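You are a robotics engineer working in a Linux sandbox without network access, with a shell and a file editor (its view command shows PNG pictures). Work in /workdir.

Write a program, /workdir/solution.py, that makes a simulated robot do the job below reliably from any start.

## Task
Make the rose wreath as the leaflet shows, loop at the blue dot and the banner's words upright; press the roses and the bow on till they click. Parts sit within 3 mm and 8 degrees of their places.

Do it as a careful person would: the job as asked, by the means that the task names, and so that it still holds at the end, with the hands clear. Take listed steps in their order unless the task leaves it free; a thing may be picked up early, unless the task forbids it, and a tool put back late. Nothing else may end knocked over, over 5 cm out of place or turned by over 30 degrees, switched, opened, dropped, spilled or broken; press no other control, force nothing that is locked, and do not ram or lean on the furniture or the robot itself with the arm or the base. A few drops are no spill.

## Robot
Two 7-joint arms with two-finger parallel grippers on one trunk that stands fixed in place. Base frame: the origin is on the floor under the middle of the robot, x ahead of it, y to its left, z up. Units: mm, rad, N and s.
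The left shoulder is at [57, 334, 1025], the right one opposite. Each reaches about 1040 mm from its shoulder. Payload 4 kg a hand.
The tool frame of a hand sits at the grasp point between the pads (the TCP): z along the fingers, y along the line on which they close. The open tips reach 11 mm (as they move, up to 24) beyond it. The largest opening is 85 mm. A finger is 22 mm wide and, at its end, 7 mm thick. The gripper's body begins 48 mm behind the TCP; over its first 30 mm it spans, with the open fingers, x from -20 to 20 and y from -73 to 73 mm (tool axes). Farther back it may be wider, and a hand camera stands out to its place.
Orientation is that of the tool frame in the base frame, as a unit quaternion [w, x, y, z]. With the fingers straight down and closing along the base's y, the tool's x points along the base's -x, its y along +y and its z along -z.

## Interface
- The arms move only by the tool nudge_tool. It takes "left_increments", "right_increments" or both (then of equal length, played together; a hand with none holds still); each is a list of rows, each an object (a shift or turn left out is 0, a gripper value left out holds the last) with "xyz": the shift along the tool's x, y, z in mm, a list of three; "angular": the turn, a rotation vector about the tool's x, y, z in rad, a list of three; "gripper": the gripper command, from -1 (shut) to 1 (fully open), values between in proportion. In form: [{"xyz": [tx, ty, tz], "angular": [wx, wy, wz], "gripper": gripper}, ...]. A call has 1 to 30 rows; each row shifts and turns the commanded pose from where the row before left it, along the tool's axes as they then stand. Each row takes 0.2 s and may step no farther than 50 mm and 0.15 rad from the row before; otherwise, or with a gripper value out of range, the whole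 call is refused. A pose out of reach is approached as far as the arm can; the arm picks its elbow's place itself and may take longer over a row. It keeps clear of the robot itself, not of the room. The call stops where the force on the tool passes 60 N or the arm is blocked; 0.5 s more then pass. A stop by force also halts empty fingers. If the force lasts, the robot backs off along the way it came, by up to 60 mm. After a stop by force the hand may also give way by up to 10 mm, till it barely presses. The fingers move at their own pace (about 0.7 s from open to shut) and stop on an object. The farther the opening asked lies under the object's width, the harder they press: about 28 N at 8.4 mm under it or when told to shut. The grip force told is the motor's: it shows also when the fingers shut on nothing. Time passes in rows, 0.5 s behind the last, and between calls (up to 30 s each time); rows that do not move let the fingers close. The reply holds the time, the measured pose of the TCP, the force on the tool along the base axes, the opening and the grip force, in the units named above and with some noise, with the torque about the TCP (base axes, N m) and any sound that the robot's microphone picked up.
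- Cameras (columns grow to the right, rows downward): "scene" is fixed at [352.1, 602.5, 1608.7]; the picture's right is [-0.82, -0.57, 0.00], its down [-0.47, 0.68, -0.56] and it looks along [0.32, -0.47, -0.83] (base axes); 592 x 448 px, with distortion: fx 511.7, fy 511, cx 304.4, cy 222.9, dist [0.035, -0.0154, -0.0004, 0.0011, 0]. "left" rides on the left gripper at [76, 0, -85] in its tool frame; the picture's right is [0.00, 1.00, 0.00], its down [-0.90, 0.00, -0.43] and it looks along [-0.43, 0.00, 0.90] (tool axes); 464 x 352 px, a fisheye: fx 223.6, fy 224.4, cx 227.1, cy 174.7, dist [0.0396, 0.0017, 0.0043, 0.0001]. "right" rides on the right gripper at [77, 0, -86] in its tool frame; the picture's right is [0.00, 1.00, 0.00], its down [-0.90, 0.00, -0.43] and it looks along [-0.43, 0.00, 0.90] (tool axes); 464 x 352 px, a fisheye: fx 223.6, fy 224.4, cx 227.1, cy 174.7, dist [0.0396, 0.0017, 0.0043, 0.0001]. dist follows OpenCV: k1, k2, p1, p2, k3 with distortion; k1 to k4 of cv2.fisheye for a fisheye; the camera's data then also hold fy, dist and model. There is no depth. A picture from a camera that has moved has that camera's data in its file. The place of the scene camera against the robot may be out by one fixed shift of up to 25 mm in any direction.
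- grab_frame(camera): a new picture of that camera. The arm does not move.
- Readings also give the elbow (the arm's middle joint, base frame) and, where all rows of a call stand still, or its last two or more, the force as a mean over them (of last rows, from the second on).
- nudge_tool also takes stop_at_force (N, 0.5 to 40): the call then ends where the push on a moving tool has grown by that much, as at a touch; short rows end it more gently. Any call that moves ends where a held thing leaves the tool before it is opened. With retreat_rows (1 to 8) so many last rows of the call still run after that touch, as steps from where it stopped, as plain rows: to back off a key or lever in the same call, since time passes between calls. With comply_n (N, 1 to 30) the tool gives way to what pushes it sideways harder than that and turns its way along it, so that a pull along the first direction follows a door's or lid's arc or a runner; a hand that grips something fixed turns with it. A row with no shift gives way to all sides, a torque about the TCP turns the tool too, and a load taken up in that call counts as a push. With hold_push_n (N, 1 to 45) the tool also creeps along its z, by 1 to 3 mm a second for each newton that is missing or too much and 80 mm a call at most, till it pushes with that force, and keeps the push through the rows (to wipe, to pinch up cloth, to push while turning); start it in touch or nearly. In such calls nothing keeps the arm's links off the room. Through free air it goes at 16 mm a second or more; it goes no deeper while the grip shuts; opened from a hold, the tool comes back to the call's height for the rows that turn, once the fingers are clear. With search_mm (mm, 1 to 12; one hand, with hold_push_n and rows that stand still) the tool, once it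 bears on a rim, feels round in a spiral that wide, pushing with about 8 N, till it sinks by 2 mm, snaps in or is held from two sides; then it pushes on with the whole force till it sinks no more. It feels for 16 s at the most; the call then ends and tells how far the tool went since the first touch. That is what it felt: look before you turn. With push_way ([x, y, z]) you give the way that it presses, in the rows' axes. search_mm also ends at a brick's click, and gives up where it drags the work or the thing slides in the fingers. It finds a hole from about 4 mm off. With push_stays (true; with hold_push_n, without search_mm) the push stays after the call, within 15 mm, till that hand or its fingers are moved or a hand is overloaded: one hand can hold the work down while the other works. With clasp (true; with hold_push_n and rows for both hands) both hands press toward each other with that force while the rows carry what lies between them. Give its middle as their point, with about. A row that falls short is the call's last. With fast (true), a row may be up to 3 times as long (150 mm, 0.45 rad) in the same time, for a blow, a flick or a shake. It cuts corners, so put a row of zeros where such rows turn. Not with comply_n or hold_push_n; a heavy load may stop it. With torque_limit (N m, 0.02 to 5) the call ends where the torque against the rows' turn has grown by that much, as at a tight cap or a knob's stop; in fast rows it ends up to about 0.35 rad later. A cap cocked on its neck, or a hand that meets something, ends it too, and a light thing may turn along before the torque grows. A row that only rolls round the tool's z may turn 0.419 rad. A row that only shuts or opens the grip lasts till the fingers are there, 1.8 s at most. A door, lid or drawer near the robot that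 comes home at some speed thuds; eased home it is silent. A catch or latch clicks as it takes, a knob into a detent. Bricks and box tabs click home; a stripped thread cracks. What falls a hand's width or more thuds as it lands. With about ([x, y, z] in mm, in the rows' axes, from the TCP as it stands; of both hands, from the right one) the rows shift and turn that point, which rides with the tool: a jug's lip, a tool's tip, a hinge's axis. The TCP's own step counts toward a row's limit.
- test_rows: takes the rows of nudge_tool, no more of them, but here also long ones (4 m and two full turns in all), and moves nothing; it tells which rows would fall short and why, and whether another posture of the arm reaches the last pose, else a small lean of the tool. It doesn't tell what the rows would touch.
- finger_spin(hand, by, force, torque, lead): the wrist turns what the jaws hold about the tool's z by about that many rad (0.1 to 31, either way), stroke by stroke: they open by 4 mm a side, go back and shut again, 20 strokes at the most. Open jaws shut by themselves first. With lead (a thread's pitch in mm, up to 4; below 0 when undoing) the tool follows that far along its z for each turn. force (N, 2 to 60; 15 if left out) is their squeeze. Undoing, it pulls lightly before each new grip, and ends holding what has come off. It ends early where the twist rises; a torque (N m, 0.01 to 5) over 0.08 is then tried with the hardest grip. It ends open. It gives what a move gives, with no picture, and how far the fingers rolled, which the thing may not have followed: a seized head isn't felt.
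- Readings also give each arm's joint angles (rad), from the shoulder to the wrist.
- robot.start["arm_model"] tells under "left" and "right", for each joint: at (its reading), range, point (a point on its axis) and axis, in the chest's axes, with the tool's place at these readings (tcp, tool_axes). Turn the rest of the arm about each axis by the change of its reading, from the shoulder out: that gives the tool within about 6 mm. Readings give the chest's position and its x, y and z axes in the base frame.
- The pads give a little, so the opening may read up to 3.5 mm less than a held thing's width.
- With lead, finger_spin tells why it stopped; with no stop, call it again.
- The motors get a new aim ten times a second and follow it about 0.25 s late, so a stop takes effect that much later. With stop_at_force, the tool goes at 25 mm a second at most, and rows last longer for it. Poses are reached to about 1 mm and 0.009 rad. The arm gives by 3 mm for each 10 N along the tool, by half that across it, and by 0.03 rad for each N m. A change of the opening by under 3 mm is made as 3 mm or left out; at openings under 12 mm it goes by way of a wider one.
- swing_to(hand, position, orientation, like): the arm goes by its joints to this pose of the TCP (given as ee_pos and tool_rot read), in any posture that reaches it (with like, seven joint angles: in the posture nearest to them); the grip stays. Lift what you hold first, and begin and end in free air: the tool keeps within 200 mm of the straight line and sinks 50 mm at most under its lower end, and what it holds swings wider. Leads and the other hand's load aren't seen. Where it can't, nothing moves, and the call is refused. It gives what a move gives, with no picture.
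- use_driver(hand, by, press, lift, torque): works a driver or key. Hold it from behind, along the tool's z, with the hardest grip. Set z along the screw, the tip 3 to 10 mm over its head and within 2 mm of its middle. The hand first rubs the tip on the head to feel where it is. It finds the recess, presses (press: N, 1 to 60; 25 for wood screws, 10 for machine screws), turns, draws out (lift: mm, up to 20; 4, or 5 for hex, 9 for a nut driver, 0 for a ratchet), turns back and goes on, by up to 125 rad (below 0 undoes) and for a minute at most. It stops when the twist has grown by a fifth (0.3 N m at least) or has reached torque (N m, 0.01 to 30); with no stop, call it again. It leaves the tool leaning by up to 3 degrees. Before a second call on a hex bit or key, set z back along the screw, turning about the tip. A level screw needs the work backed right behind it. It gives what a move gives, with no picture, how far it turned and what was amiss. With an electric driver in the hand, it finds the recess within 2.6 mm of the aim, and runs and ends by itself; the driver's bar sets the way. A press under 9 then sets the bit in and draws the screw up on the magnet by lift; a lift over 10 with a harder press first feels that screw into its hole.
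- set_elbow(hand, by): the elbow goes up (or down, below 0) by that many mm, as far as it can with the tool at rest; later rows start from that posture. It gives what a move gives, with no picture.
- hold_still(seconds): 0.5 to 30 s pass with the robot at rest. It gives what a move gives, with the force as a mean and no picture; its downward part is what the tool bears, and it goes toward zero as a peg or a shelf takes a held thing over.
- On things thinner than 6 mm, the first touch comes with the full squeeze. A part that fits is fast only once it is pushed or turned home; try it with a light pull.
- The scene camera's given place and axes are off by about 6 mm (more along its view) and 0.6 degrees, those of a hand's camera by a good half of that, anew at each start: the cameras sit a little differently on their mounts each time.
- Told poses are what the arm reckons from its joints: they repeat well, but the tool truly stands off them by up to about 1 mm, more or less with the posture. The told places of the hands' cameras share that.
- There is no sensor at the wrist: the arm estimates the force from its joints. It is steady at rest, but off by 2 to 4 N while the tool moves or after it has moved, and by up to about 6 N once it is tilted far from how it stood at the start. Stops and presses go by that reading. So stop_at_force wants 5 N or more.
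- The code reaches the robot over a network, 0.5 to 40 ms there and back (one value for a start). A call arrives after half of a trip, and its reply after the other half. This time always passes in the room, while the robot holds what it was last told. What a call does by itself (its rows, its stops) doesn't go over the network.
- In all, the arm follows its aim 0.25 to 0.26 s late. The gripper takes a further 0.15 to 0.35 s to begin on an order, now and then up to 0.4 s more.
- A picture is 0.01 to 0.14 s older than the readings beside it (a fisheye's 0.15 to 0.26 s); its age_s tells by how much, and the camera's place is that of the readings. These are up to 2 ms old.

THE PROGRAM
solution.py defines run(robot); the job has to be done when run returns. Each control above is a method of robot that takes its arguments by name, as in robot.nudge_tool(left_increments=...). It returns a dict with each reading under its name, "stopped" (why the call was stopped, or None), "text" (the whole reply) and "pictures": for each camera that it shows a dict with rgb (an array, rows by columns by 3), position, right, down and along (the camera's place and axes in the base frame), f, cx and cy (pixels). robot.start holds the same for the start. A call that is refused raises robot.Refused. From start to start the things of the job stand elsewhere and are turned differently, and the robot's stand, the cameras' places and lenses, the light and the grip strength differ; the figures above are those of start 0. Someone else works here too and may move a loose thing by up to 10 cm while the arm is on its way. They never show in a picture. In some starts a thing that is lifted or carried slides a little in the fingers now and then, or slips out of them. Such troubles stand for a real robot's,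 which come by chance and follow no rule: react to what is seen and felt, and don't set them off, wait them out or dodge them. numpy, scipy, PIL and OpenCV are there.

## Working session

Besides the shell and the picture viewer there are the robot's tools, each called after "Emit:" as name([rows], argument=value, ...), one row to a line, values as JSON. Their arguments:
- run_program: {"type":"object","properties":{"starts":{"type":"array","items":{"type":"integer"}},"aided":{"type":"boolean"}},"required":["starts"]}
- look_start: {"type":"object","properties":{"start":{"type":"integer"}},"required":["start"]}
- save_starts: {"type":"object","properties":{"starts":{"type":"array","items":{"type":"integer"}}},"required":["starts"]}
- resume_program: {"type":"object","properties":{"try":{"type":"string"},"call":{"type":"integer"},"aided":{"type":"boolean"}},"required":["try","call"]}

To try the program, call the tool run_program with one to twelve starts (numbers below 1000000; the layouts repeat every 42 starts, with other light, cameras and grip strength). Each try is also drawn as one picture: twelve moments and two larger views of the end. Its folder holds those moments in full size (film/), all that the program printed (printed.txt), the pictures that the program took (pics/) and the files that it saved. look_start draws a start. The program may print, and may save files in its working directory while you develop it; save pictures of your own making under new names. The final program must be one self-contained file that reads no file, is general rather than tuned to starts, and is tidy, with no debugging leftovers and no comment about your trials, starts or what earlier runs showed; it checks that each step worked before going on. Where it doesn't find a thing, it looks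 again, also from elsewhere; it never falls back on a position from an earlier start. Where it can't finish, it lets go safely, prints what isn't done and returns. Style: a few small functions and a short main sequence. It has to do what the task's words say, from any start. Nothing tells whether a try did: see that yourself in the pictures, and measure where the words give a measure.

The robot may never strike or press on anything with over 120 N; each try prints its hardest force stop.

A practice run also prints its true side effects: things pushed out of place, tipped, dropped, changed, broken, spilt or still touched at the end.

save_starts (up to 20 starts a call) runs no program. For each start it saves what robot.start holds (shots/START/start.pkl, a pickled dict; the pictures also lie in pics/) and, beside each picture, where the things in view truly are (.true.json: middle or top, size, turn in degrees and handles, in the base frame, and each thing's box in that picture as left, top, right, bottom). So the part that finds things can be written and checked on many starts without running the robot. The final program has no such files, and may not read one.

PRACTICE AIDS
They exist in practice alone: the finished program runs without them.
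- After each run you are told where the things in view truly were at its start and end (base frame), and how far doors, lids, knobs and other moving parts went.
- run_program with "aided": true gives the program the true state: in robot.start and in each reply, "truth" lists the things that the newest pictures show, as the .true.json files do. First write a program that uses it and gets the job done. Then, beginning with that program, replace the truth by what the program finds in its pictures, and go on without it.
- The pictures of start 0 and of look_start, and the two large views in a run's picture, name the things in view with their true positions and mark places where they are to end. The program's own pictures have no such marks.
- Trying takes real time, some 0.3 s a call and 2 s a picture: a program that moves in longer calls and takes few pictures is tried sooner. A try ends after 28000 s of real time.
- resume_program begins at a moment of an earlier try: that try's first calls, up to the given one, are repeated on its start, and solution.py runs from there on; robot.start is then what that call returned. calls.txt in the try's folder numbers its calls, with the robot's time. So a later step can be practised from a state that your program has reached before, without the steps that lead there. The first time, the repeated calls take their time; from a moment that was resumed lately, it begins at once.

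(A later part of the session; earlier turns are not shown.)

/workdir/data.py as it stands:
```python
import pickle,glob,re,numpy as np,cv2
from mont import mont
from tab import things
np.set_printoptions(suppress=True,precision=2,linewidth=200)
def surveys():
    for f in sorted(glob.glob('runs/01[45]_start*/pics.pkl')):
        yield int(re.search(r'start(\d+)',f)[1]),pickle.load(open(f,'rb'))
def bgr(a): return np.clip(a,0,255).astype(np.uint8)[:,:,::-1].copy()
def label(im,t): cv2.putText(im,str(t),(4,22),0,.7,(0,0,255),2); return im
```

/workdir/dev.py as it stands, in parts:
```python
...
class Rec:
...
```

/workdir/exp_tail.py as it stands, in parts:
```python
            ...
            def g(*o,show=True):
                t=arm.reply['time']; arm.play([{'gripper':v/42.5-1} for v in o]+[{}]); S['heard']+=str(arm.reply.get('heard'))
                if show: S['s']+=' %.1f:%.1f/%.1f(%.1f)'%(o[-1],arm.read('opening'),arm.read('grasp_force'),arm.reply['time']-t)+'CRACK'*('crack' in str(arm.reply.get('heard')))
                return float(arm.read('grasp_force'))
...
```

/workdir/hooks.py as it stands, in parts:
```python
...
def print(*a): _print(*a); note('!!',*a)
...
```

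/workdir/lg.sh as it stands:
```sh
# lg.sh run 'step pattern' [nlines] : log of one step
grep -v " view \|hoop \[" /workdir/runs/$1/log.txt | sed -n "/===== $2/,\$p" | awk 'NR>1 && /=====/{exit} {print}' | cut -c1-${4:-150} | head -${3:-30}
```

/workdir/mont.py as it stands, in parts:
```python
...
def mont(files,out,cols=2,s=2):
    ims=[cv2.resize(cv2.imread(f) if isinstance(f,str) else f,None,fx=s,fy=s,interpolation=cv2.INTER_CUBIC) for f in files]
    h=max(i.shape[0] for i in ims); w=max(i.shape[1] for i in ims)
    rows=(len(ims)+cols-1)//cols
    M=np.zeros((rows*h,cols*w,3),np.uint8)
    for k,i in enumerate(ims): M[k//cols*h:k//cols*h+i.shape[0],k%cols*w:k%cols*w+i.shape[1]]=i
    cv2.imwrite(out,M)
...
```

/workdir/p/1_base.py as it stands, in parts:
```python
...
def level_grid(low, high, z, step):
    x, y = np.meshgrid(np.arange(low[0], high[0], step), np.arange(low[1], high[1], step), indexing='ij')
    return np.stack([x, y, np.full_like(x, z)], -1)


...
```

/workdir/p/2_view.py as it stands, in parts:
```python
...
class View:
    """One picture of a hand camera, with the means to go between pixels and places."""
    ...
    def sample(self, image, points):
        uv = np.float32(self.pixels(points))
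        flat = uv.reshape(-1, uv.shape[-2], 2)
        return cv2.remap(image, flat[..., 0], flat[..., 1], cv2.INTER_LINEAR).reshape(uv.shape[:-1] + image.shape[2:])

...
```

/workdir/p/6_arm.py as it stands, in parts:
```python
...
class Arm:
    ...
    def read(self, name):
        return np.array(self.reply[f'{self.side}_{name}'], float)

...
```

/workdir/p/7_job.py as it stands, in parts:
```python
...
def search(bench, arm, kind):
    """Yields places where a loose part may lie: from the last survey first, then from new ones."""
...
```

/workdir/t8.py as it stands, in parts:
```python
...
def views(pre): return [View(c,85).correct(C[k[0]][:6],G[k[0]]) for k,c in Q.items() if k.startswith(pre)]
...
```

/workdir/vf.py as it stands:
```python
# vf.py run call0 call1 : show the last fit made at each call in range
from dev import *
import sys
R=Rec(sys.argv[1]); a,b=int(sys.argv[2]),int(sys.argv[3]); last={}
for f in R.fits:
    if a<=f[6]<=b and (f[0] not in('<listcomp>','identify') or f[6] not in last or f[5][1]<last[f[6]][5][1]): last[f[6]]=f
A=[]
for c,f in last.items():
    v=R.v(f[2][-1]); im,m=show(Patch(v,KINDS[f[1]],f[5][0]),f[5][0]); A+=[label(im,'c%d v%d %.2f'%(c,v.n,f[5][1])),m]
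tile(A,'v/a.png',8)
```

View /workdir/v/a.png

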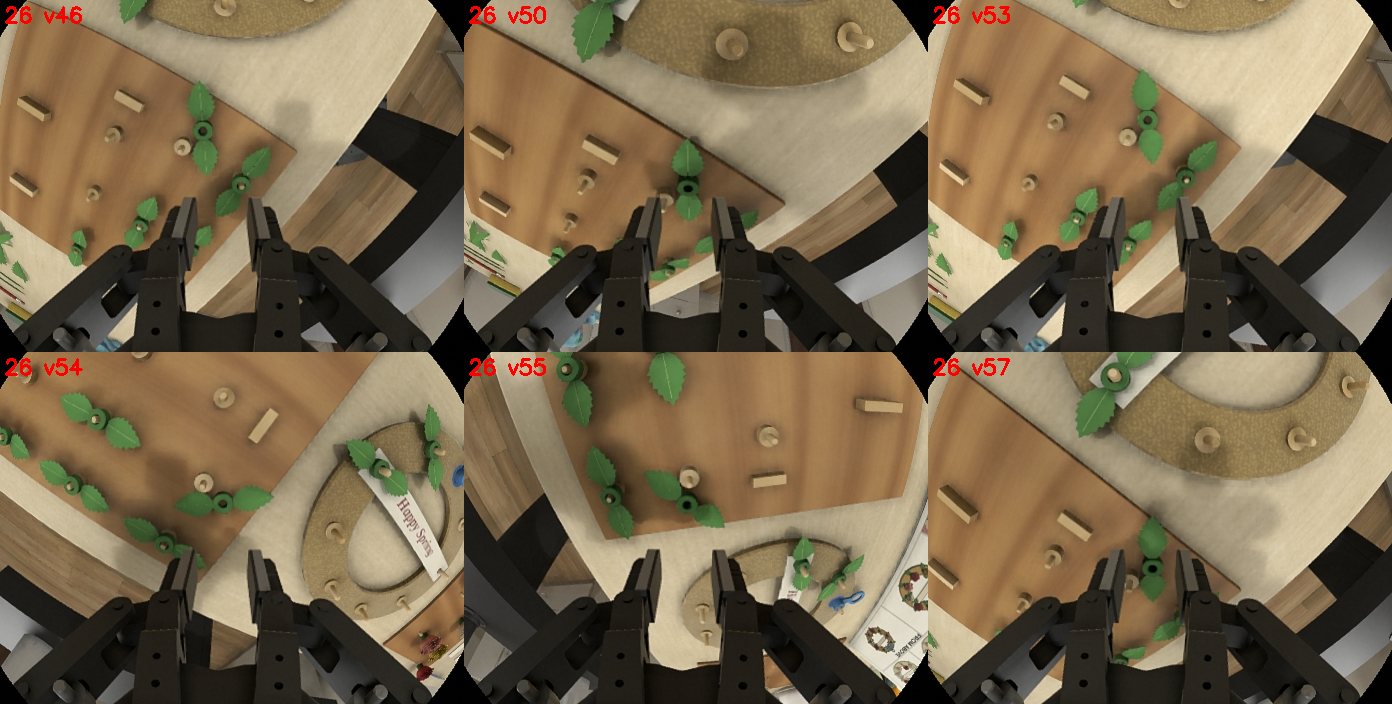

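```bash
cd /workdir; sh lg.sh 045_start33 'pink rose 5' 70 130 | grep -v "pinch\|tries\|peg \["; sh lg.sh 045_start20 'bow 0' 70 130 | grep -v "pinch\|tries"; sh lg.sh 045_start41 'banner 0' 70 130 | grep -v "pinch\|tries"
```

```text
c389 ===== pink rose 5 t 535.30
c390 poor <1004.0 -220.0 756.0|0.0 0.0 0.0> inf
c391 poor <965.0 -391.0 756.0|0.0 0.0 0.0> inf
c401 poor <1007.0 -214.0 756.0|48.0 0.0 0.0> inf
c402 poor <965.0 -391.0 756.0|0.0 0.0 0.0> inf
c418 first <424.4 -222.7 734.1|55.8 -2.9 5.6> 0.32
c425 plan pink rose <441.6 -217.5 754.5|25.0 -59.0 -8.7> 0.11 False 7.85 [-162.5 -4.5 -0.7]
c427 plan pink rose <441.6 -217.6 754.1|19.9 -58.8 -4.2> 0.10 False 7.27 [-163.7 -2.4 0.5]
c435 gripped 42.00 9.50
c436 set down <523.0 -392.8 759.4|-15.0 -30.1 0.1> [-195.0 7.8 29.0]
c443 first <507.6 -387.8 739.7|60.7 -4.7 -16.9> 0.41
c450 plan pink rose <522.3 -391.6 761.4|-143.3 44.9 40.7> 0.07 False 9.46 [-172.7 -26.4 -10.6]
c452 plan pink rose <522.4 -391.8 761.6|-144.3 45.0 40.7> 0.08 False 8.54 [-173.7 -26.6 -10.2]
c454    event stopped in row 6 (right hand): the force on the tool changed by as much as was asked; the commanded pose now lies on
c454 !! Peg 5: the fingers met something beside the pink rose.
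c460 check <1.6 -0.3 1.5|-0.9 0.6 0.2> 0.97
c463 first <506.2 -388.5 738.4|61.2 -3.9 -12.4> 0.36
c470 plan pink rose <522.2 -391.8 761.6|112.3 43.7 -42.2> 0.07 False 22.90 [-167.8 -30.3 -15.9]
c472 plan pink rose <522.3 -391.9 762.0|110.2 42.8 -43.5> 0.07 False 21.68 [-169.4 -29.5 -15.8]
c475    event stopped in row 7 (right hand): the force on the tool changed by as much as was asked; the commanded pose now lies on
c475 !! Peg 5: the fingers met something beside the pink rose.
c481 check <1.7 -0.2 1.5|-0.8 0.8 0.3> 0.97
c484 first <508.4 -388.8 738.1|25.0 -12.5 -7.4> 0.34
c491 plan pink rose <522.1 -391.8 761.4|111.5 42.7 -42.5> 0.07 False 23.06 [-168.5 -29.5 -15.5]
c493 plan pink rose <522.4 -391.9 761.6|110.3 42.7 -43.2> 0.07 False 22.63 [-169.4 -29.5 -15.6]
c497    event stopped in row 7 (right hand): the force on the tool changed by as much as was asked; the commanded pose now lies on
c497 !! Peg 5: the fingers met something beside the pink rose.
c503 check <1.7 -0.0 1.5|4.2 0.7 0.2> 0.97
c506 first <507.7 -388.7 739.9|28.1 -9.4 -6.5> 0.36
c513 plan pink rose <522.1 -391.7 761.5|-95.2 -14.8 56.3> 0.07 False 27.22 [-146.2 -37.9 -30.6]
c515 plan pink rose <522.2 -391.9 761.7|-96.4 -14.7 56.9> 0.08 False 29.14 [-147.4 -38.5 -30.5]
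c519    event stopped in row 7 (right hand): the force on the tool changed by as much as was asked; the commanded pose now lies on
c519 !! Peg 5: the fingers met something beside the pink rose.
c525 check <1.8 0.3 1.5|-1.0 0.4 -0.2> 0.97
c528 first <505.5 -388.2 739.2|24.9 -5.6 0.9> 0.31
c535 plan pink rose <522.0 -391.4 761.4|-145.2 45.9 38.4> 0.07 False 38.93 [-156.6 -49.4 -6.3]
c537 plan pink rose <522.4 -391.9 761.7|-143.0 44.5 42.1> 0.22 False 31.06 [-172.1 -26.9 -15.7]
c539 plan pink rose <522.4 -391.9 761.8|-142.3 44.1 42.8> 0.22 False 29.07 [-170.4 -26.5 -21.0]
c548 gripped 42.00 10.80
c549 set down <518.5 -391.8 756.6|165.1 4.9 0.5> [-195.0 7.8 29.0]
c556 first <519.4 -392.1 758.0|21.2 -0.2 -0.2> 0.02
c563 plan pink rose <519.0 -391.3 755.7|-122.9 0.6 0.4> 0.03 True 1.06 [-137.9 -3.3 3.7]
c565 plan pink rose <518.8 -391.5 756.0|-122.9 -0.0 -0.0> 0.03 True 0.14 [-137.9 -3.3 3.7]
c572 gripped 41.50 9.60
c575 drift 0.00 0.62
c580 probe 0 [0.0 0.0 0.0] -0.30 [-1.1 2.4 0.7] 11.10
c581 seated -0.10 [-1.2 2.3 1.0]
c582 drift 0.00 0.48
c582 on peg <0.1 0.4 1.4|75.1 -0.1 -0.2>
c585 check <-1.3 -1.1 1.5|1.6 0.4 -0.8> 0.06
c588 press 7 -0.80 [-3.1 0.1 12.5] False
c589    event None snap 
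c541 ===== bow 0 t 722.60
c544 first <750.5 -349.1 758.0|46.0 0.1 0.1> 0.05
c544 plan bow <750.5 -349.1 758.0|46.0 0.1 0.1> 0.05 False 2.53 [-133.8 -7.1 -0.1]
c546 plan bow <751.4 -350.5 756.0|45.5 0.0 -0.0> 0.07 False 5.31 [-134.3 -7.1 -0.1]
c564 gripped 15.60 8.20
c565 set down <540.0 -281.8 756.2|-89.9 1.1 0.7> [-269.8 6.0 4.0]
c572 first <539.4 -280.8 758.0|-89.7 0.5 1.5> 0.03
c578 plan bow <538.9 -280.5 757.2|-89.5 -0.4 0.6> 0.05 True 4.16 [-89.9 10.0 -4.9]
c580 plan bow <538.7 -280.6 756.1|-89.4 -0.0 -0.0> 0.05 True 3.80 [-89.8 10.0 -4.9]
c598 gripped 16.00 8.20
c601 in hand <-2.6 0.7 0.6|-0.5 -1.9 3.0> 0.04
c601 peg [1.0 0.0 0.0] 0.53 [-0.2 0.3 9.4]
c606 probe 0 [0.0 0.0 0.0] -0.30 [-1.9 1.2 0.4] 8.40
c607 seated 0.90 [-1.7 0.5 2.4]
c608 in hand <0.2 -0.0 0.9|-0.5 -0.8 0.4> 0.06
c608 on peg <0.9 -0.3 2.5|-0.8 -0.8 0.2>
c611 check <-0.0 -0.2 1.5|-6.2 -0.3 -0.1> 0.05
c611 !! Peg 0: the bow does not sit right.
c617 check <1.1 1.0 1.5|-6.8 0.2 0.0> 0.05
c620 first <714.0 70.0 754.7|160.7 4.5 -11.4> 0.51
c626 poor <702.2 62.7 773.3|-125.3 -14.9 -27.1> 0.47
c638 first <705.4 42.5 755.7|138.4 -4.4 -8.8> 0.42
c644 plan bow <708.5 61.2 781.6|-100.2 -0.3 39.7> 0.14 True 7.49 [-96.8 2.8 -45.5]
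c646 plan bow <705.3 61.8 775.7|-100.6 -0.7 14.8> 0.12 True 15.24 [-99.6 5.7 -21.0]
c648 plan bow <701.8 62.6 774.4|-100.2 -0.0 0.0> 0.07 True 4.44 [-100.6 8.9 -6.7]
c650 plan bow <702.1 62.5 774.1|-100.2 -0.0 0.0> 0.07 True 4.42 [-100.6 8.9 -6.7]
c668 gripped 16.40 13.70
c671 in hand <-0.0 -1.0 0.6|-0.1 -0.4 -1.9> 0.04
c671 peg [0.8 0.0 0.0] 0.50 [-0.2 0.5 9.4]
c675 probe 0 [0.0 0.0 0.0] -0.14 [-0.8 -0.1 -0.5] 13.40
c676 seated 0.96 [-1.5 -0.9 2.2]
c677 in hand <0.4 0.1 0.5|-0.3 -1.6 0.3> 0.05
c677 on peg <0.2 0.3 2.9|-0.3 -1.5 0.4>
c680 check <0.5 -0.7 1.5|-1.0 -0.2 -0.1> 0.04
c683    event None snap 
c683 press 7 1.02 [-5.9 -2.2 10.0] True
c686 end t 934.70
c64 ===== banner 0 t 102.90
c67 pull 90.00
c89 first <738.7 161.0 761.5|91.3 3.8 13.5> 0.09
c89 plan banner <738.7 161.0 761.5|-88.7 -3.8 -13.5> 0.09 False 14.77 [94.1 -18.7 3.7]
c91 plan banner <737.7 160.2 763.7|-87.6 -1.2 -14.5> 0.09 False 12.89 [96.5 -21.2 3.8]
c96 gripped 28.20 16.90
c97 set down <737.7 160.2 763.7|-87.6 -1.2 -14.5> [96.5 -21.4 3.5]
c104 first <738.4 179.2 754.8|95.0 7.1 0.1> 0.06
c104 plan banner <738.4 179.2 754.8|-85.0 -7.1 -0.1> 0.06 True 5.10 [95.0 -12.1 -0.9]
c106 plan banner <739.6 173.8 759.7|-85.2 -6.5 -0.0> 0.12 True 3.12 [94.8 -11.4 -1.0]
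c109 gripped 27.50 17.00
c112 in hand <2.7 1.0 -0.5|-0.8 2.5 -0.3> 0.20
c117 probe 0 [0.0 0.0 0.0] 0.70 [-3.0 0.7 0.8] 16.70
c118    event stopped in row 6 (left hand): the force on the tool changed by as much as was asked; the commanded pose now lies on 
c118 seated 11.10 [-2.9 1.3 1.2]
c123 probe 1 [-0.1 -1.5 -0.0] 0.00 [-2.4 0.4 -0.8] 17.20
c124    event stopped in row 5 (left hand): the force on the tool changed by as much as was asked; the commanded pose now lies on 
c124 seated 12.80 [-3.4 1.5 1.7]
c128 probe 2 [-1.3 -0.7 -0.2] 0.19 [-1.7 0.8 -1.6] 17.40
c129    event stopped in row 5 (left hand): the force on the tool changed by as much as was asked; the commanded pose now lies on 
c129 seated 11.49 [-3.3 1.5 0.5]
c132 probe 3 [-1.2 0.8 -0.2] -0.39 [-2.8 -0.4 0.6] 16.70
c133    event stopped in row 6 (left hand): the force on the tool changed by as much as was asked; the commanded pose now lies on 
c133 seated 10.91 [-3.4 0.2 -0.1]
c137 probe 4 [0.1 1.5 0.0] 0.50 [-2.9 1.0 -0.2] 17.10
c138    event stopped in row 6 (left hand): the force on the tool changed by as much as was asked; the commanded pose now lies on 
c138 seated 11.10 [-3.3 0.6 -1.1]
c142 probe 5 [1.3 0.7 0.2] -0.11 [-3.7 1.2 0.2] 16.80
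c143    event stopped in row 6 (left hand): the force on the tool changed by as much as was asked; the commanded pose now lies on 
c143 seated 10.99 [-2.8 1.4 -0.2]
c146 probe 6 [1.2 -0.8 0.2] -0.52 [-2.8 0.0 0.2] 17.20
c147    event stopped in row 6 (left hand): the force on the tool changed by as much as was asked; the commanded pose now lies on 
c147 seated 10.98 [-1.5 0.5 1.4]
c150 probe 7 [-0.2 -2.9 -0.0] 0.09 [-1.5 0.3 0.1] 17.00
c151    event stopped in row 6 (left hand): the force on the tool changed by as much as was asked; the commanded pose now lies on 
c151 seated 11.39 [-3.0 0.3 0.2]
c156 probe 8 [-1.6 -2.4 -0.2] -0.02 [-2.8 1.5 -1.0] 17.00
c157    event stopped in row 6 (left hand): the force on the tool changed by as much as was asked; the commanded pose now lies on 
c157 seated 11.28 [-3.4 1.0 -0.5]
c160 probe 9 [-2.6 -1.3 -0.3] 0.13 [-2.2 0.7 -1.3] 16.50
c161    event stopped in row 5 (left hand): the force on the tool changed by as much as was asked; the commanded pose now lies on 
c161 seated 11.23 [-2.8 1.2 1.1]
c166 probe 10 [-2.9 0.2 -0.4] -0.60 [-3.2 -0.4 -0.8] 17.30
c167    event stopped in row 6 (left hand): the force on the tool changed by as much as was asked; the commanded pose now lies on 
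c167 seated 10.50 [-3.1 -0.1 0.5]
c172 probe 11 [-2.4 1.6 -0.3] 0.50 [-3.8 2.4 0.9] 16.80
c173    event stopped in row 7 (left hand): the force on the tool changed by as much as was asked; the commanded pose now lies on 
c173 seated 11.70 [-2.9 1.0 -0.2]
c177 probe 12 [-1.3 2.6 -0.2] -0.46 [-4.3 0.7 0.4] 17.10
c178    event stopped in row 6 (left hand): the force on the tool changed by as much as was asked; the commanded pose now lies on 
c178 seated 10.94 [-3.4 -0.1 1.8]
c182 probe 13 [0.2 2.9 0.0] 0.79 [-3.4 0.5 -1.5] 16.70
c183    event stopped in row 6 (left hand): the force on the tool changed by as much as was asked; the commanded pose now lies on 
c183 seated 10.79 [-2.7 0.5 -0.8]
c188 probe 14 [1.6 2.4 0.2] 0.60 [-4.1 -0.9 0.3] 16.70
c189    event stopped in row 6 (left hand): the force on the tool changed by as much as was asked; the commanded pose now lies on 
c189 seated 11.20 [-4.8 -1.1 0.7]
c193 probe 15 [2.6 1.3 0.3] 0.67 [-4.1 -0.2 0.7] 16.60
c194 seated 0.57 [-3.6 -0.7 2.0]
c195 in hand <-1.6 -0.1 2.3|0.1 -8.2 0.5> 0.15
c195 on peg <2.1 -1.3 3.2|-0.1 -8.2 0.4>
c198 check <8.2 -0.9 0.0|-0.4 -4.0 -0.2> 0.10
c198 !! Peg 0: the banner does not sit right.
c204 check <5.3 0.7 -0.0|1.2 -1.9 -0.1> 0.18
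c207 first <568.9 -208.0 764.8|87.5 2.9 4.2> 0.05
c207 plan banner <568.9 -208.0 764.8|-92.5 -2.9 -4.2> 0.05 True 5.97 [87.5 -10.0 0.4]
c209 plan banner <565.9 -196.4 769.6|-94.6 -6.2 -6.9> 0.07 True 3.64 [86.0 -15.8 5.2]
c211 plan banner <566.1 -195.2 769.3|-94.8 -6.9 -7.6> 0.06 True 4.18 [85.9 -16.4 5.9]
c216 gripped 28.20 16.80
c219 in hand <1.9 1.2 -1.2|0.8 0.7 -0.2> 0.13
```

```bash
cd /workdir; python - <<'E'
import re,glob
for f in sorted(glob.glob('runs/04[345]*/log.txt')):
    o=[]
    for blk in open(f).read().split('===== ')[1:]:
        if 'rose' in blk[:12]: continue
        c=re.findall(r'check <(\S+) (\S+) \S+\|(\S+) .*?> (\S+)',blk); p=re.findall(r'on peg <(\S+) (\S+) \S+\|(\S+)',blk)
        if c and p: o.append('%s%5.1f/%4.1f'%(blk[:2],(float(p[-1][2])+90)%180-90,float(c[-1][2])))
    print(f[5:-8].replace('start',''),' '.join(o))
E
python vf.py 045_start41 85 110
```

```text
043_10 ba  0.2/ 0.1 lo  0.4/ 0.9 le  0.0/-0.1 le -0.1/ 0.1 le  0.0/-0.0 le  0.3/ 0.8 le  0.0/ 1.2 le  0.3/ 0.5
043_11 ba  0.0/ 0.1 lo  0.1/-0.5 le  0.1/ 0.0 le -0.2/ 0.2 le -1.0/-1.3 le -0.1/-0.4 le  0.4/ 0.6 le  0.3/ 0.6 le  0.1/ 0.2 le -0.2/ 0.0 bo  0.0/-0.7
043_12 ba  0.3/ 0.0 lo  0.2/-0.6 le  0.3/ 0.0 le  0.0/ 2.3 le -0.2/-0.1 le  2.1/ 0.3 le  0.1/ 0.2 le  0.0/ 0.2 le -0.1/-0.1 le -0.3/ 0.2 bo -0.6/ 0.1
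043_9 ba  0.0/ 0.0 lo  0.2/ 0.9 le  0.5/-0.2 le  0.0/ 0.2 le  0.0/ 0.4 le  1.6/ 2.6 le  0.4/ 1.1 le  0.4/ 0.8 le  0.3/ 1.9 le -0.4/ 0.0 bo -0.4/-0.9
044_111 ba  0.1/-0.0 lo  0.4/ 0.0 le  0.3/ 0.5 le -0.3/ 0.1 le -0.1/ 0.2 le  0.3/-0.0 le  0.6/ 1.1 le  0.0/ 0.8 le -0.3/-0.2 le -0.1/ 0.1
044_13 ba -0.2/-0.2 lo -1.0/-4.9 le -0.2/ 1.8 le -0.5/-0.1 le  0.2/ 0.2 le  0.3/ 0.4 le -2.9/-1.0 le  0.4/ 0.7 le -0.1/ 2.1 le -0.3/ 1.5
044_14 ba  0.0/-0.1 lo -0.2/-1.1 le  0.2/ 0.3 le  0.1/ 0.6 le  0.0/ 0.3 le  0.1/ 0.2 le  0.6/ 1.3 le  0.2/ 0.9 le -0.7/-0.4 le -0.5/-0.8
044_15 ba  0.0/-0.0 lo  0.1/ 1.0 le  0.1/ 0.2 le -0.2/ 0.1 le  0.0/ 0.1 le  0.1/ 0.2 le  0.3/ 0.5 le  0.1/ 0.4 le -0.3/-0.2 le -0.3/-0.1 bo -0.9/ 0.1
044_16 ba -0.2/-0.2 lo  0.2/ 0.1 le  0.1/ 4.0 le  0.1/ 0.7 le  0.0/ 0.1 le  0.0/-0.1 le  2.2/-0.4 le  0.0/-0.2 le -0.7/-0.2 le -0.2/-2.0 bo  0.0/ 0.5
044_57 ba  0.5/ 0.4 lo  0.2/ 0.9 le -0.2/ 0.0 le  0.2/ 0.2 le -0.1/ 0.0 le  0.3/-2.4 le  0.3/ 0.5 le -0.2/ 0.6 le  0.0/-0.1 le -0.2/ 0.1 bo  0.4/ 0.1
045_20 ba  0.1/ 0.0 lo  0.0/-0.8 le  0.2/ 0.7 le -0.1/ 0.3 le  0.2/ 0.9 le  0.1/ 0.1 le -0.1/ 0.4 le  0.2/ 0.8 le -0.2/ 0.0 le  0.0/ 0.5 bo -0.3/-1.0
045_21 ba  0.1/-0.2 lo  0.4/ 0.9 le  0.0/-3.6 le  0.3/ 0.5 le -0.6/-0.4 le -0.1/ 0.2 le  0.1/ 0.5 le  0.0/ 0.3 le -0.3/ 0.0 le  0.0/ 0.4 bo  0.3/-3.8
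045_22 ba  0.0/ 0.1 lo  0.3/ 0.3 le  0.0/ 0.3 le -0.1/ 0.3 le -0.3/ 0.6 le  0.2/ 0.7 le  0.1/ 0.5 le  0.1/ 0.4 le -0.1/ 0.2 le -0.3/ 0.3 bo -0.6/-0.0
045_23 ba -0.2/-0.2 lo  0.2/ 0.4 le -0.2/ 0.4 le -0.1/ 0.3 le -0.2/ 0.2 le -0.2/ 0.4 le  0.0/ 0.5 le  0.4/ 1.0 le -0.7/-0.0 le -0.2/ 0.3 bo -0.1/ 0.0
045_26 ba  0.5/ 0.2 lo -0.1/ 0.1 le  0.1/ 0.5 le -0.3/ 0.1
045_28 ba -0.1/ 0.0 lo -1.1/-2.2 le -0.4/ 0.1 le -0.5/ 0.3 le -0.4/ 0.2 le -0.5/-0.2 le  0.6/ 0.9 le  1.9/ 1.8 le -0.2/ 0.2 le -0.5/-0.1 bo -0.5/-0.3
045_33 ba -0.5/-0.3 lo  0.0/ 0.4 le  0.0/ 0.5 le -0.2/ 0.1 le  0.1/ 1.1 le  0.2/ 0.5 le  0.3/ 0.6 le  0.5/ 0.8 le  0.0/-0.2 le  0.1/ 0.3 bo -0.2/-0.4
045_35 ba -0.2/-0.2 lo  0.1/-0.4 le  0.3/ 0.6 le -0.1/ 0.2 le -0.3/ 0.1 le -0.2/-0.2 le  0.3/ 1.1 le  0.3/ 0.6 le -0.3/ 0.3 le -0.3/ 0.4 bo -0.6/ 0.5
045_38 ba  0.2/ 0.2 lo  0.3/-0.2 le  0.2/ 0.4 le  1.0/ 0.3 le -0.2/ 0.5 le  0.3/-0.1 le  0.0/ 0.3 le -0.1/ 0.3 le -0.1/ 0.2 le  2.2/ 0.0 bo -0.6/-0.8
045_41 ba -0.6/-0.9 lo -0.4/-0.1 le  0.0/-0.5 le  0.2/ 0.2 le  0.2/ 0.4 le -0.2/-0.4 le  0.2/ 0.0 le  0.1/ 0.2 le -0.2/ 0.2 le  0.0/ 0.2 bo  0.2/-0.3
```

View /workdir/v/a.png

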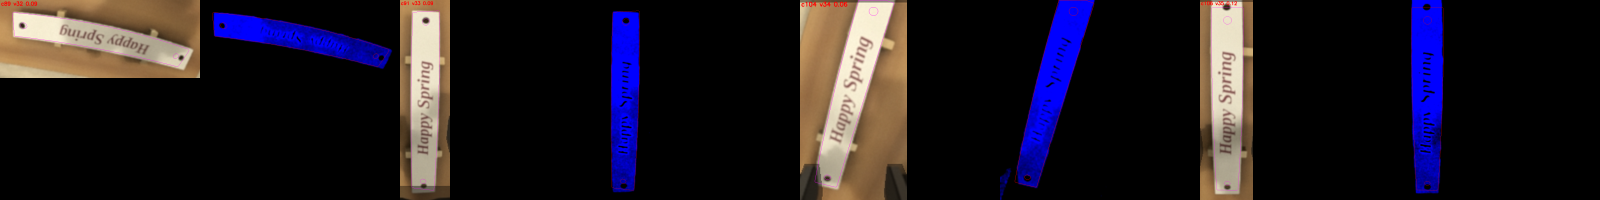

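```bash
cd /workdir; python - <<'E'
import re,glob
R=[]
for f in sorted(glob.glob('runs/04[345]*/log.txt')):
    t=open(f).read(); S=max([float(x) for x in re.findall(r'gripped 16\.\d+ (\S+)',t)])
    o=[]
    for blk in t.split('===== ')[1:]:
        if 'rose' in blk[:12] or blk[:3]=='bow':
            p=re.findall(r'probe 0 .* (\S+)\n',blk); g=re.findall(r'pinch \S+ \S+ (\S+)\n[^\n]*\n?[^\n]*gripped',blk)
            if p and g: o.append('%s%.1f>%.0f'%(blk[0],float(g[-1]),float(p[-1])))
    R.append((S,f[5:-8].replace('start',''),' '.join(o)))
for r in sorted(R): print(*r)
S=[]
for f in glob.glob('runs/0[234]*/log.txt'):
    x=[float(x) for x in re.findall(r'gripped 16\.\d+ (\S+)',open(f).read())]
    if x and max(x)>20: S.append((re.search(r'start(\d+)',f)[1],round(max(x))))
print(sorted(dict(S).values()))
E
cat exp_tail.py mkexp.sh ex.py
```

```text
def note(*a): pass
def run(robot):
    arm=Arm(robot,'right',Skyline()); log=open('log.txt','w'); rng=np.random.default_rng()
    arm.grip(58); arm.travel(tool_pose([600,-350,900],-45))
    roses=[(594.3,-390.6,756,29.2),(693.7,-279.6,756,-3.7),(589,-482.2,750,66.6-72),(698.3,-430.6,756,15.8),(751.1,-352.8,756,.8),(782.6,-259.2,756,46.4)]
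    for i,(x,y,z,h) in enumerate(roses):
        t0=8 if x>740 else 0
        tool=tool_pose([x,y,z+12+22.7],-40,t0)
        arm.grip(58)
        arm.travel(raised(tool,40),850); arm.settle(raised(tool,25)); arm.feel(tool,8)
        for k in range(N):
            hd=-40+rng.uniform(-36,36); dy=rng.uniform(-1,1); tl=t0+rng.uniform(0,4)
            arm.go(tool_pose([x,y,z+12+22.7+DZ],hd,tl)@frame([0,dy,0]))
            S={'s':'','heard':''}
            def g(*o,show=True):
                t=arm.reply['time']; arm.play([{'gripper':v/42.5-1} for v in o]+[{}]); S['heard']+=str(arm.reply.get('heard'))
                if show: S['s']+=' %.1f:%.1f/%.1f(%.1f)'%(o[-1],arm.read('opening'),arm.read('grasp_force'),arm.reply['time']-t)+'CRACK'*('crack' in str(arm.reply.get('heard')))
                return float(arm.read('grasp_force'))
            name=trial(g,rng)
            f=arm.read('opening'),arm.read('grasp_force'); g(58,show=False)
            log.write('%d %d %s h%.0f y%.1f t%.1f %s > %.1f/%.1f %s\n'%(i,k,name,(hd-h)%72,dy,tl,S['s'],*f,'CRACK'*('crack' in S['heard']))); log.flush()
            if 'crack' in S['heard']: break
cat p/*.py exp_tail.py > solution.py; echo "$1" >> solution.py
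import sys,glob,collections,numpy as np
d=collections.defaultdict(list)
for r in sys.argv[1:]:
  for f in glob.glob(f'runs/{r}*/log.txt'):
    for l in open(f):
        w=l.split(); d[w[2]].append(('CRACK' in l,float(l.split('> ')[1].split()[0].split('/')[1])))
        if 'CRACK' in l: print(l,end='')
for k,v in d.items():
    v=np.array(v); print(k,len(v),'cracks',int(v[:,0].sum()),'force',np.percentile(v[v[:,0]==0,1],[0,10,50,90,100]).round(1) if (v[:,0]==0).any() else '')Traceback (most recent call last):
  File "<stdin>", line 4, in <module>
ValueError: max() iterable argument is empty
```

```bash
cd /workdir; python - <<'E'
import re,glob
R=[]
for f in sorted(glob.glob('runs/04[345]*/log.txt')):
    t=open(f).read(); S=max([0]+[float(x) for x in re.findall(r'gripped 16\.\d+ (\S+)',t)])
    o=[]
    for blk in t.split('===== ')[1:]:
        if 'rose' in blk[:12] or blk[:3]=='bow':
            p=re.findall(r'probe 0 .* (\S+)\n',blk); g=re.findall(r'pinch \S+ \S+ (\S+)\n[^\n]*\n?[^\n]*gripped',blk)
            if p and g: o.append('%s%.1f>%.0f'%(blk[0],float(g[-1]),float(p[-1])))
    R.append((S,f[5:-8].replace('start',''),' '.join(o)))
for r in sorted(R): print(*r)
S=[]
for f in glob.glob('runs/0[234]*/log.txt'):
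    x=[float(x) for x in re.findall(r'gripped 16\.\d+ (\S+)',open(f).read())]
    if x and max(x)>20: S.append((re.search(r'start(\d+)',f)[1],round(max(x))))
print(sorted(dict(S).values()))
E
python ex.py 036 037 038 039 040 041 042 2>&1 | cut -c1-200 | tail -40; for r in 041 042; do sed -n '/^def trial/,$p;/^N=/p' runs/${r}_start57/solution.py; done
```

```text
0 043_9 w0.9>14 w0.7>13 p1.9>12 p1.3>17 y0.8>13 y2.1>14 r1.1>13 r1.2>12 b0.1>20
0 045_35 w1.6>8 w1.1>9 p1.1>10 p1.5>8 y1.5>10 y1.4>7 r0.7>9 r0.9>7 b0.5>8
22.2 043_12 w0.9>8 w1.5>10 p1.4>9 p1.7>10 y0.6>8 y0.5>9 r0.9>9 r0.9>8 b0.3>11
26.3 045_20 w0.5>9 w0.8>11 p0.6>10 p0.9>10 y0.8>10 y1.2>11 r0.9>10 r1.4>10 b0.2>13
27.2 045_38 w1.6>9 w1.2>9 p1.5>8 p0.6>8 y1.4>6 y1.3>9 r1.0>8 r0.6>8 b0.0>10
28.2 045_23 w1.6>9 w1.9>10 p1.6>10 p2.6>10 y0.9>6 y0.7>8 r0.6>8 r1.3>9 b0.3>8
28.9 045_21 w1.4>9 w1.8>10 p1.1>7 p0.5>8 y1.7>10 y2.1>10 r1.4>9 r1.3>7 b0.1>9
29.1 044_14 w1.3>9 w1.3>9 p1.6>12 p0.9>9 y1.1>9 y1.3>12 r1.1>9 r0.9>10
30.1 045_26 
30.2 045_41 w0.6>6 w0.7>6 p0.6>6 p1.2>7 y0.7>6 y0.6>7 r1.2>7 r0.5>7 b0.4>7
30.3 044_16 w0.8>10 w1.0>9 p0.7>10 p1.0>9 y0.7>7 y1.7>10 r1.3>10 r1.3>12 b0.0>9
32.0 044_15 w1.8>11 w1.1>13 p0.7>8 p1.8>11 y0.7>13 y0.6>13 r1.4>12 r0.9>13 b0.0>13
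37.1 044_13 w1.8>14
38.0 045_22 w0.5>11 w0.8>10 p1.4>8 p1.2>9 y1.3>9 y1.3>12 r1.5>12 r1.3>12 b0.2>14
38.4 043_11 w0.7>12 w1.5>12 p1.0>12 p1.7>12 y0.6>10 y1.7>12 r1.7>12 r1.3>12 b0.0>9
39.1 045_33 w0.5>10 w1.3>12 p0.8>11 p1.0>11 y1.4>12 r1.1>12 r1.5>12 b0.1>15
42.3 045_28 w0.6>12 w1.2>13 p1.7>14 p1.9>13 y1.1>13 y1.9>14 r0.5>12 r1.7>10 b0.1>14
44.4 044_111 w1.4>14 w1.8>14
45.1 044_57 w1.4>17 w1.4>18 p0.7>16 p1.4>17 y1.5>14 y1.9>18 r0.8>16 r1.7>13 b0.0>5
45.2 043_10 
[22, 23, 26, 26, 26, 27, 27, 27, 28, 28, 28, 28, 29, 29, 29, 30, 30, 30, 30, 32, 35, 35, 37, 38, 38, 38, 38, 39, 41, 42, 42, 44, 45, 45, 45]
0 0 40|6 h51 y-0.4 t3.9  37.5/24.7 > 41.6/1.3 fz-1.3 CRACK
1 5 40|6 h28 y-0.9 t3.6  37.5/0.1 > 40.5/0.3 fz-1.7 CRACK
2 5 44.5,41.3|0 h36 y-0.7 t1.8  44.9/0.1 39.1/27.0 > 44.9/0.0 fz0.7 CRACK
3 1 47,40|0 h6 y0.3 t1.7  47.6/0.0 45.5/1.8 > 40.0/0.0 fz-2.5 CRACK
4 2 44.5,41.3|0 h49 y0.5 t1.3  44.9/0.1 38.9/24.1 > 43.2/0.1 fz-1.3 CRACK
5 2 40|6 h53 y-0.4 t11.4  40.0/0.1 > 40.0/0.0 fz-2.1 CRACK
6 2 40|6 h42 y0.9 t11.8  40.0/0.1 > 40.0/0.1 fz-1.6 CRACK
Traceback (most recent call last):
  File "/workdir/ex.py", line 6, in <module>
    w=l.split(); d[w[2]].append(('CRACK' in l,float(l.split('> ')[1].split()[0].split('/')[1])))
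                                                    ~~~~~~~~~~~~~^^^
IndexError: list index out of range
N=25
def trial(g,rng):
    a=42.8
    f=g(a)
    while f<1 and a>39.5:
        g(a+4,show=False); a-=.7 if f<.5 else .4; f=g(a)
    g(a-3.05)
    return 'contact'

N=15; DZ=-8
def trial(g,rng):
    g(40)
    return 'deep'
```

```bash
cd /workdir; python - <<'E'
from dev import *
import json
for s in range(0,42,2):
    c=json.load(open(f'shots/{s}/pics/000_right.json')); im=cv2.imread(f'shots/{s}/pics/000_right.png'); c['rgb']=im[:,:,::-1]
    v=View(c,85); d=json.load(open(f'shots/{s}/pics/000_right.true.json')); th=d['things'] if 'things' in d else d
    h=[t for t in th if 'hoop' in t['name']][0]['centre']
    xs=np.arange(h[0]-120,200,-2.); g=np.stack([np.c_[xs,xs*0+h[1]+dy,xs*0+750] for dy in(-30,0,30)])
    L=np.log(v.sample(v.raw,g).sum(-1)+10).mean(0); k=np.argmin(np.diff(ndimage.gaussian_filter1d(L,1)))
    print(s,h[:2],'edge',xs[k],h[0]-xs[k],end=' | ')
E
```

```text
0 [693.0, 67.0] edge 249.0 444.0 | 2 [519.0, -136.0] edge 285.0 234.0 | 4 [642.0, 68.0] edge 384.0 258.0 | 6 [696.0, 66.0] edge 320.0 376.0 | 8 [681.0, -56.0] edge 283.0 398.0 | 10 [677.0, 21.0] edge 297.0 380.0 | 12 [637.0, -35.0] edge 217.0 420.0 | 14 [605.0, -97.0] edge 215.0 390.0 | 16 [669.0, -78.0] edge 309.0 360.0 | 18 [675.0, -77.0] edge 261.0 414.0 | 20 [634.0, 70.0] edge 212.0 422.0 | 22 [541.0, 70.0] edge 249.0 292.0 | 24 [735.0, -73.0] edge 251.0 484.0 | 26 [591.0, 10.0] edge 283.0 308.0 | 28 [691.0, 7.0] edge 223.0 468.0 | 30 [582.0, -19.0] edge 276.0 306.0 | 32 [525.0, 8.0] edge 215.0 310.0 | 34 [689.0, -9.0] edge 265.0 424.0 | 36 [651.0, 64.0] edge 325.0 326.0 | 38 [707.0, 73.0] edge 205.0 502.0 | 40 [675.0, -32.0] edge 315.0 360.0 | 
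```

```bash
cd /workdir; python - <<'E'
from dev import *
import json
T=[]
for s in (15,24,38,41,0,6,16,18,28,34,22,2):
    c=json.load(open(f'shots/{s}/pics/000_right.json')); im=cv2.imread(f'shots/{s}/pics/000_right.png'); c['rgb']=im[:,:,::-1]
    v=View(c,85); d=json.load(open(f'shots/{s}/pics/000_right.true.json')); th=d['things'] if 'things' in d else d
    h=[t for t in th if 'hoop' in t['name']][0]['centre']
    g=level_grid((300,h[1]-250),(900,h[1]+250),750,2.)[::-1,::-1]
    im=bgr(v.sample(v.raw,g))
    for x in (400,500,600): cv2.line(im,(0,(898-x)//2),(30,(898-x)//2),(255,0,0),1); cv2.putText(im,str(x),(0,(898-x)//2),0,.4,(255,0,0),1)
    T.append(label(im,'%d x%d'%(s,h[0])))
mont(T,'v/a.png',6,1)
E
```

```text
(no output)
```

View /workdir/v/a.png

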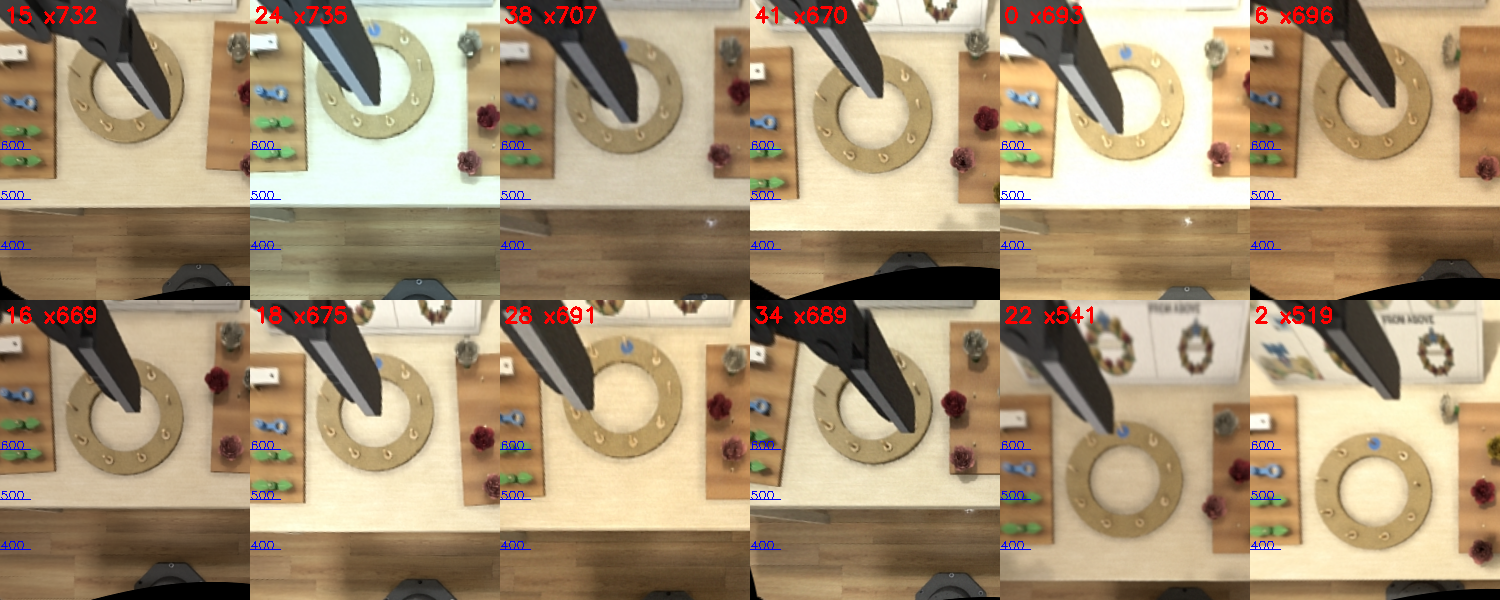

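```bash
cd /workdir; python - <<'E'
from dev import *
import json
# montage of the right side in all layouts, from the survey-like overview of recorded runs
T=[];seen=set()
for d in sorted(glob.glob('runs/0[234]*/rec.pkl'))[::-1]:
    s=int(re.search(r'start(\d+)',d)[1])
    if s%42 in seen: continue
    R=Rec(d.split('/')[1])
    if len(R.views)<2 or R.views[1]['side']!='right': continue
    seen.add(s%42); v=R.v(1)
    g=level_grid((400,-640),(960,-20),765,2.)[::-1,::-1]
    T.append((s%42,label(bgr(v.sample(v.raw,g)),s%42)))
T=[t for _,t in sorted(T,key=lambda t:t[0])]
print(len(T)); mont(T[:24],'v/a.png',6,1); mont(T[24:],'v/b.png',6,1)
E
```

```text
36
```

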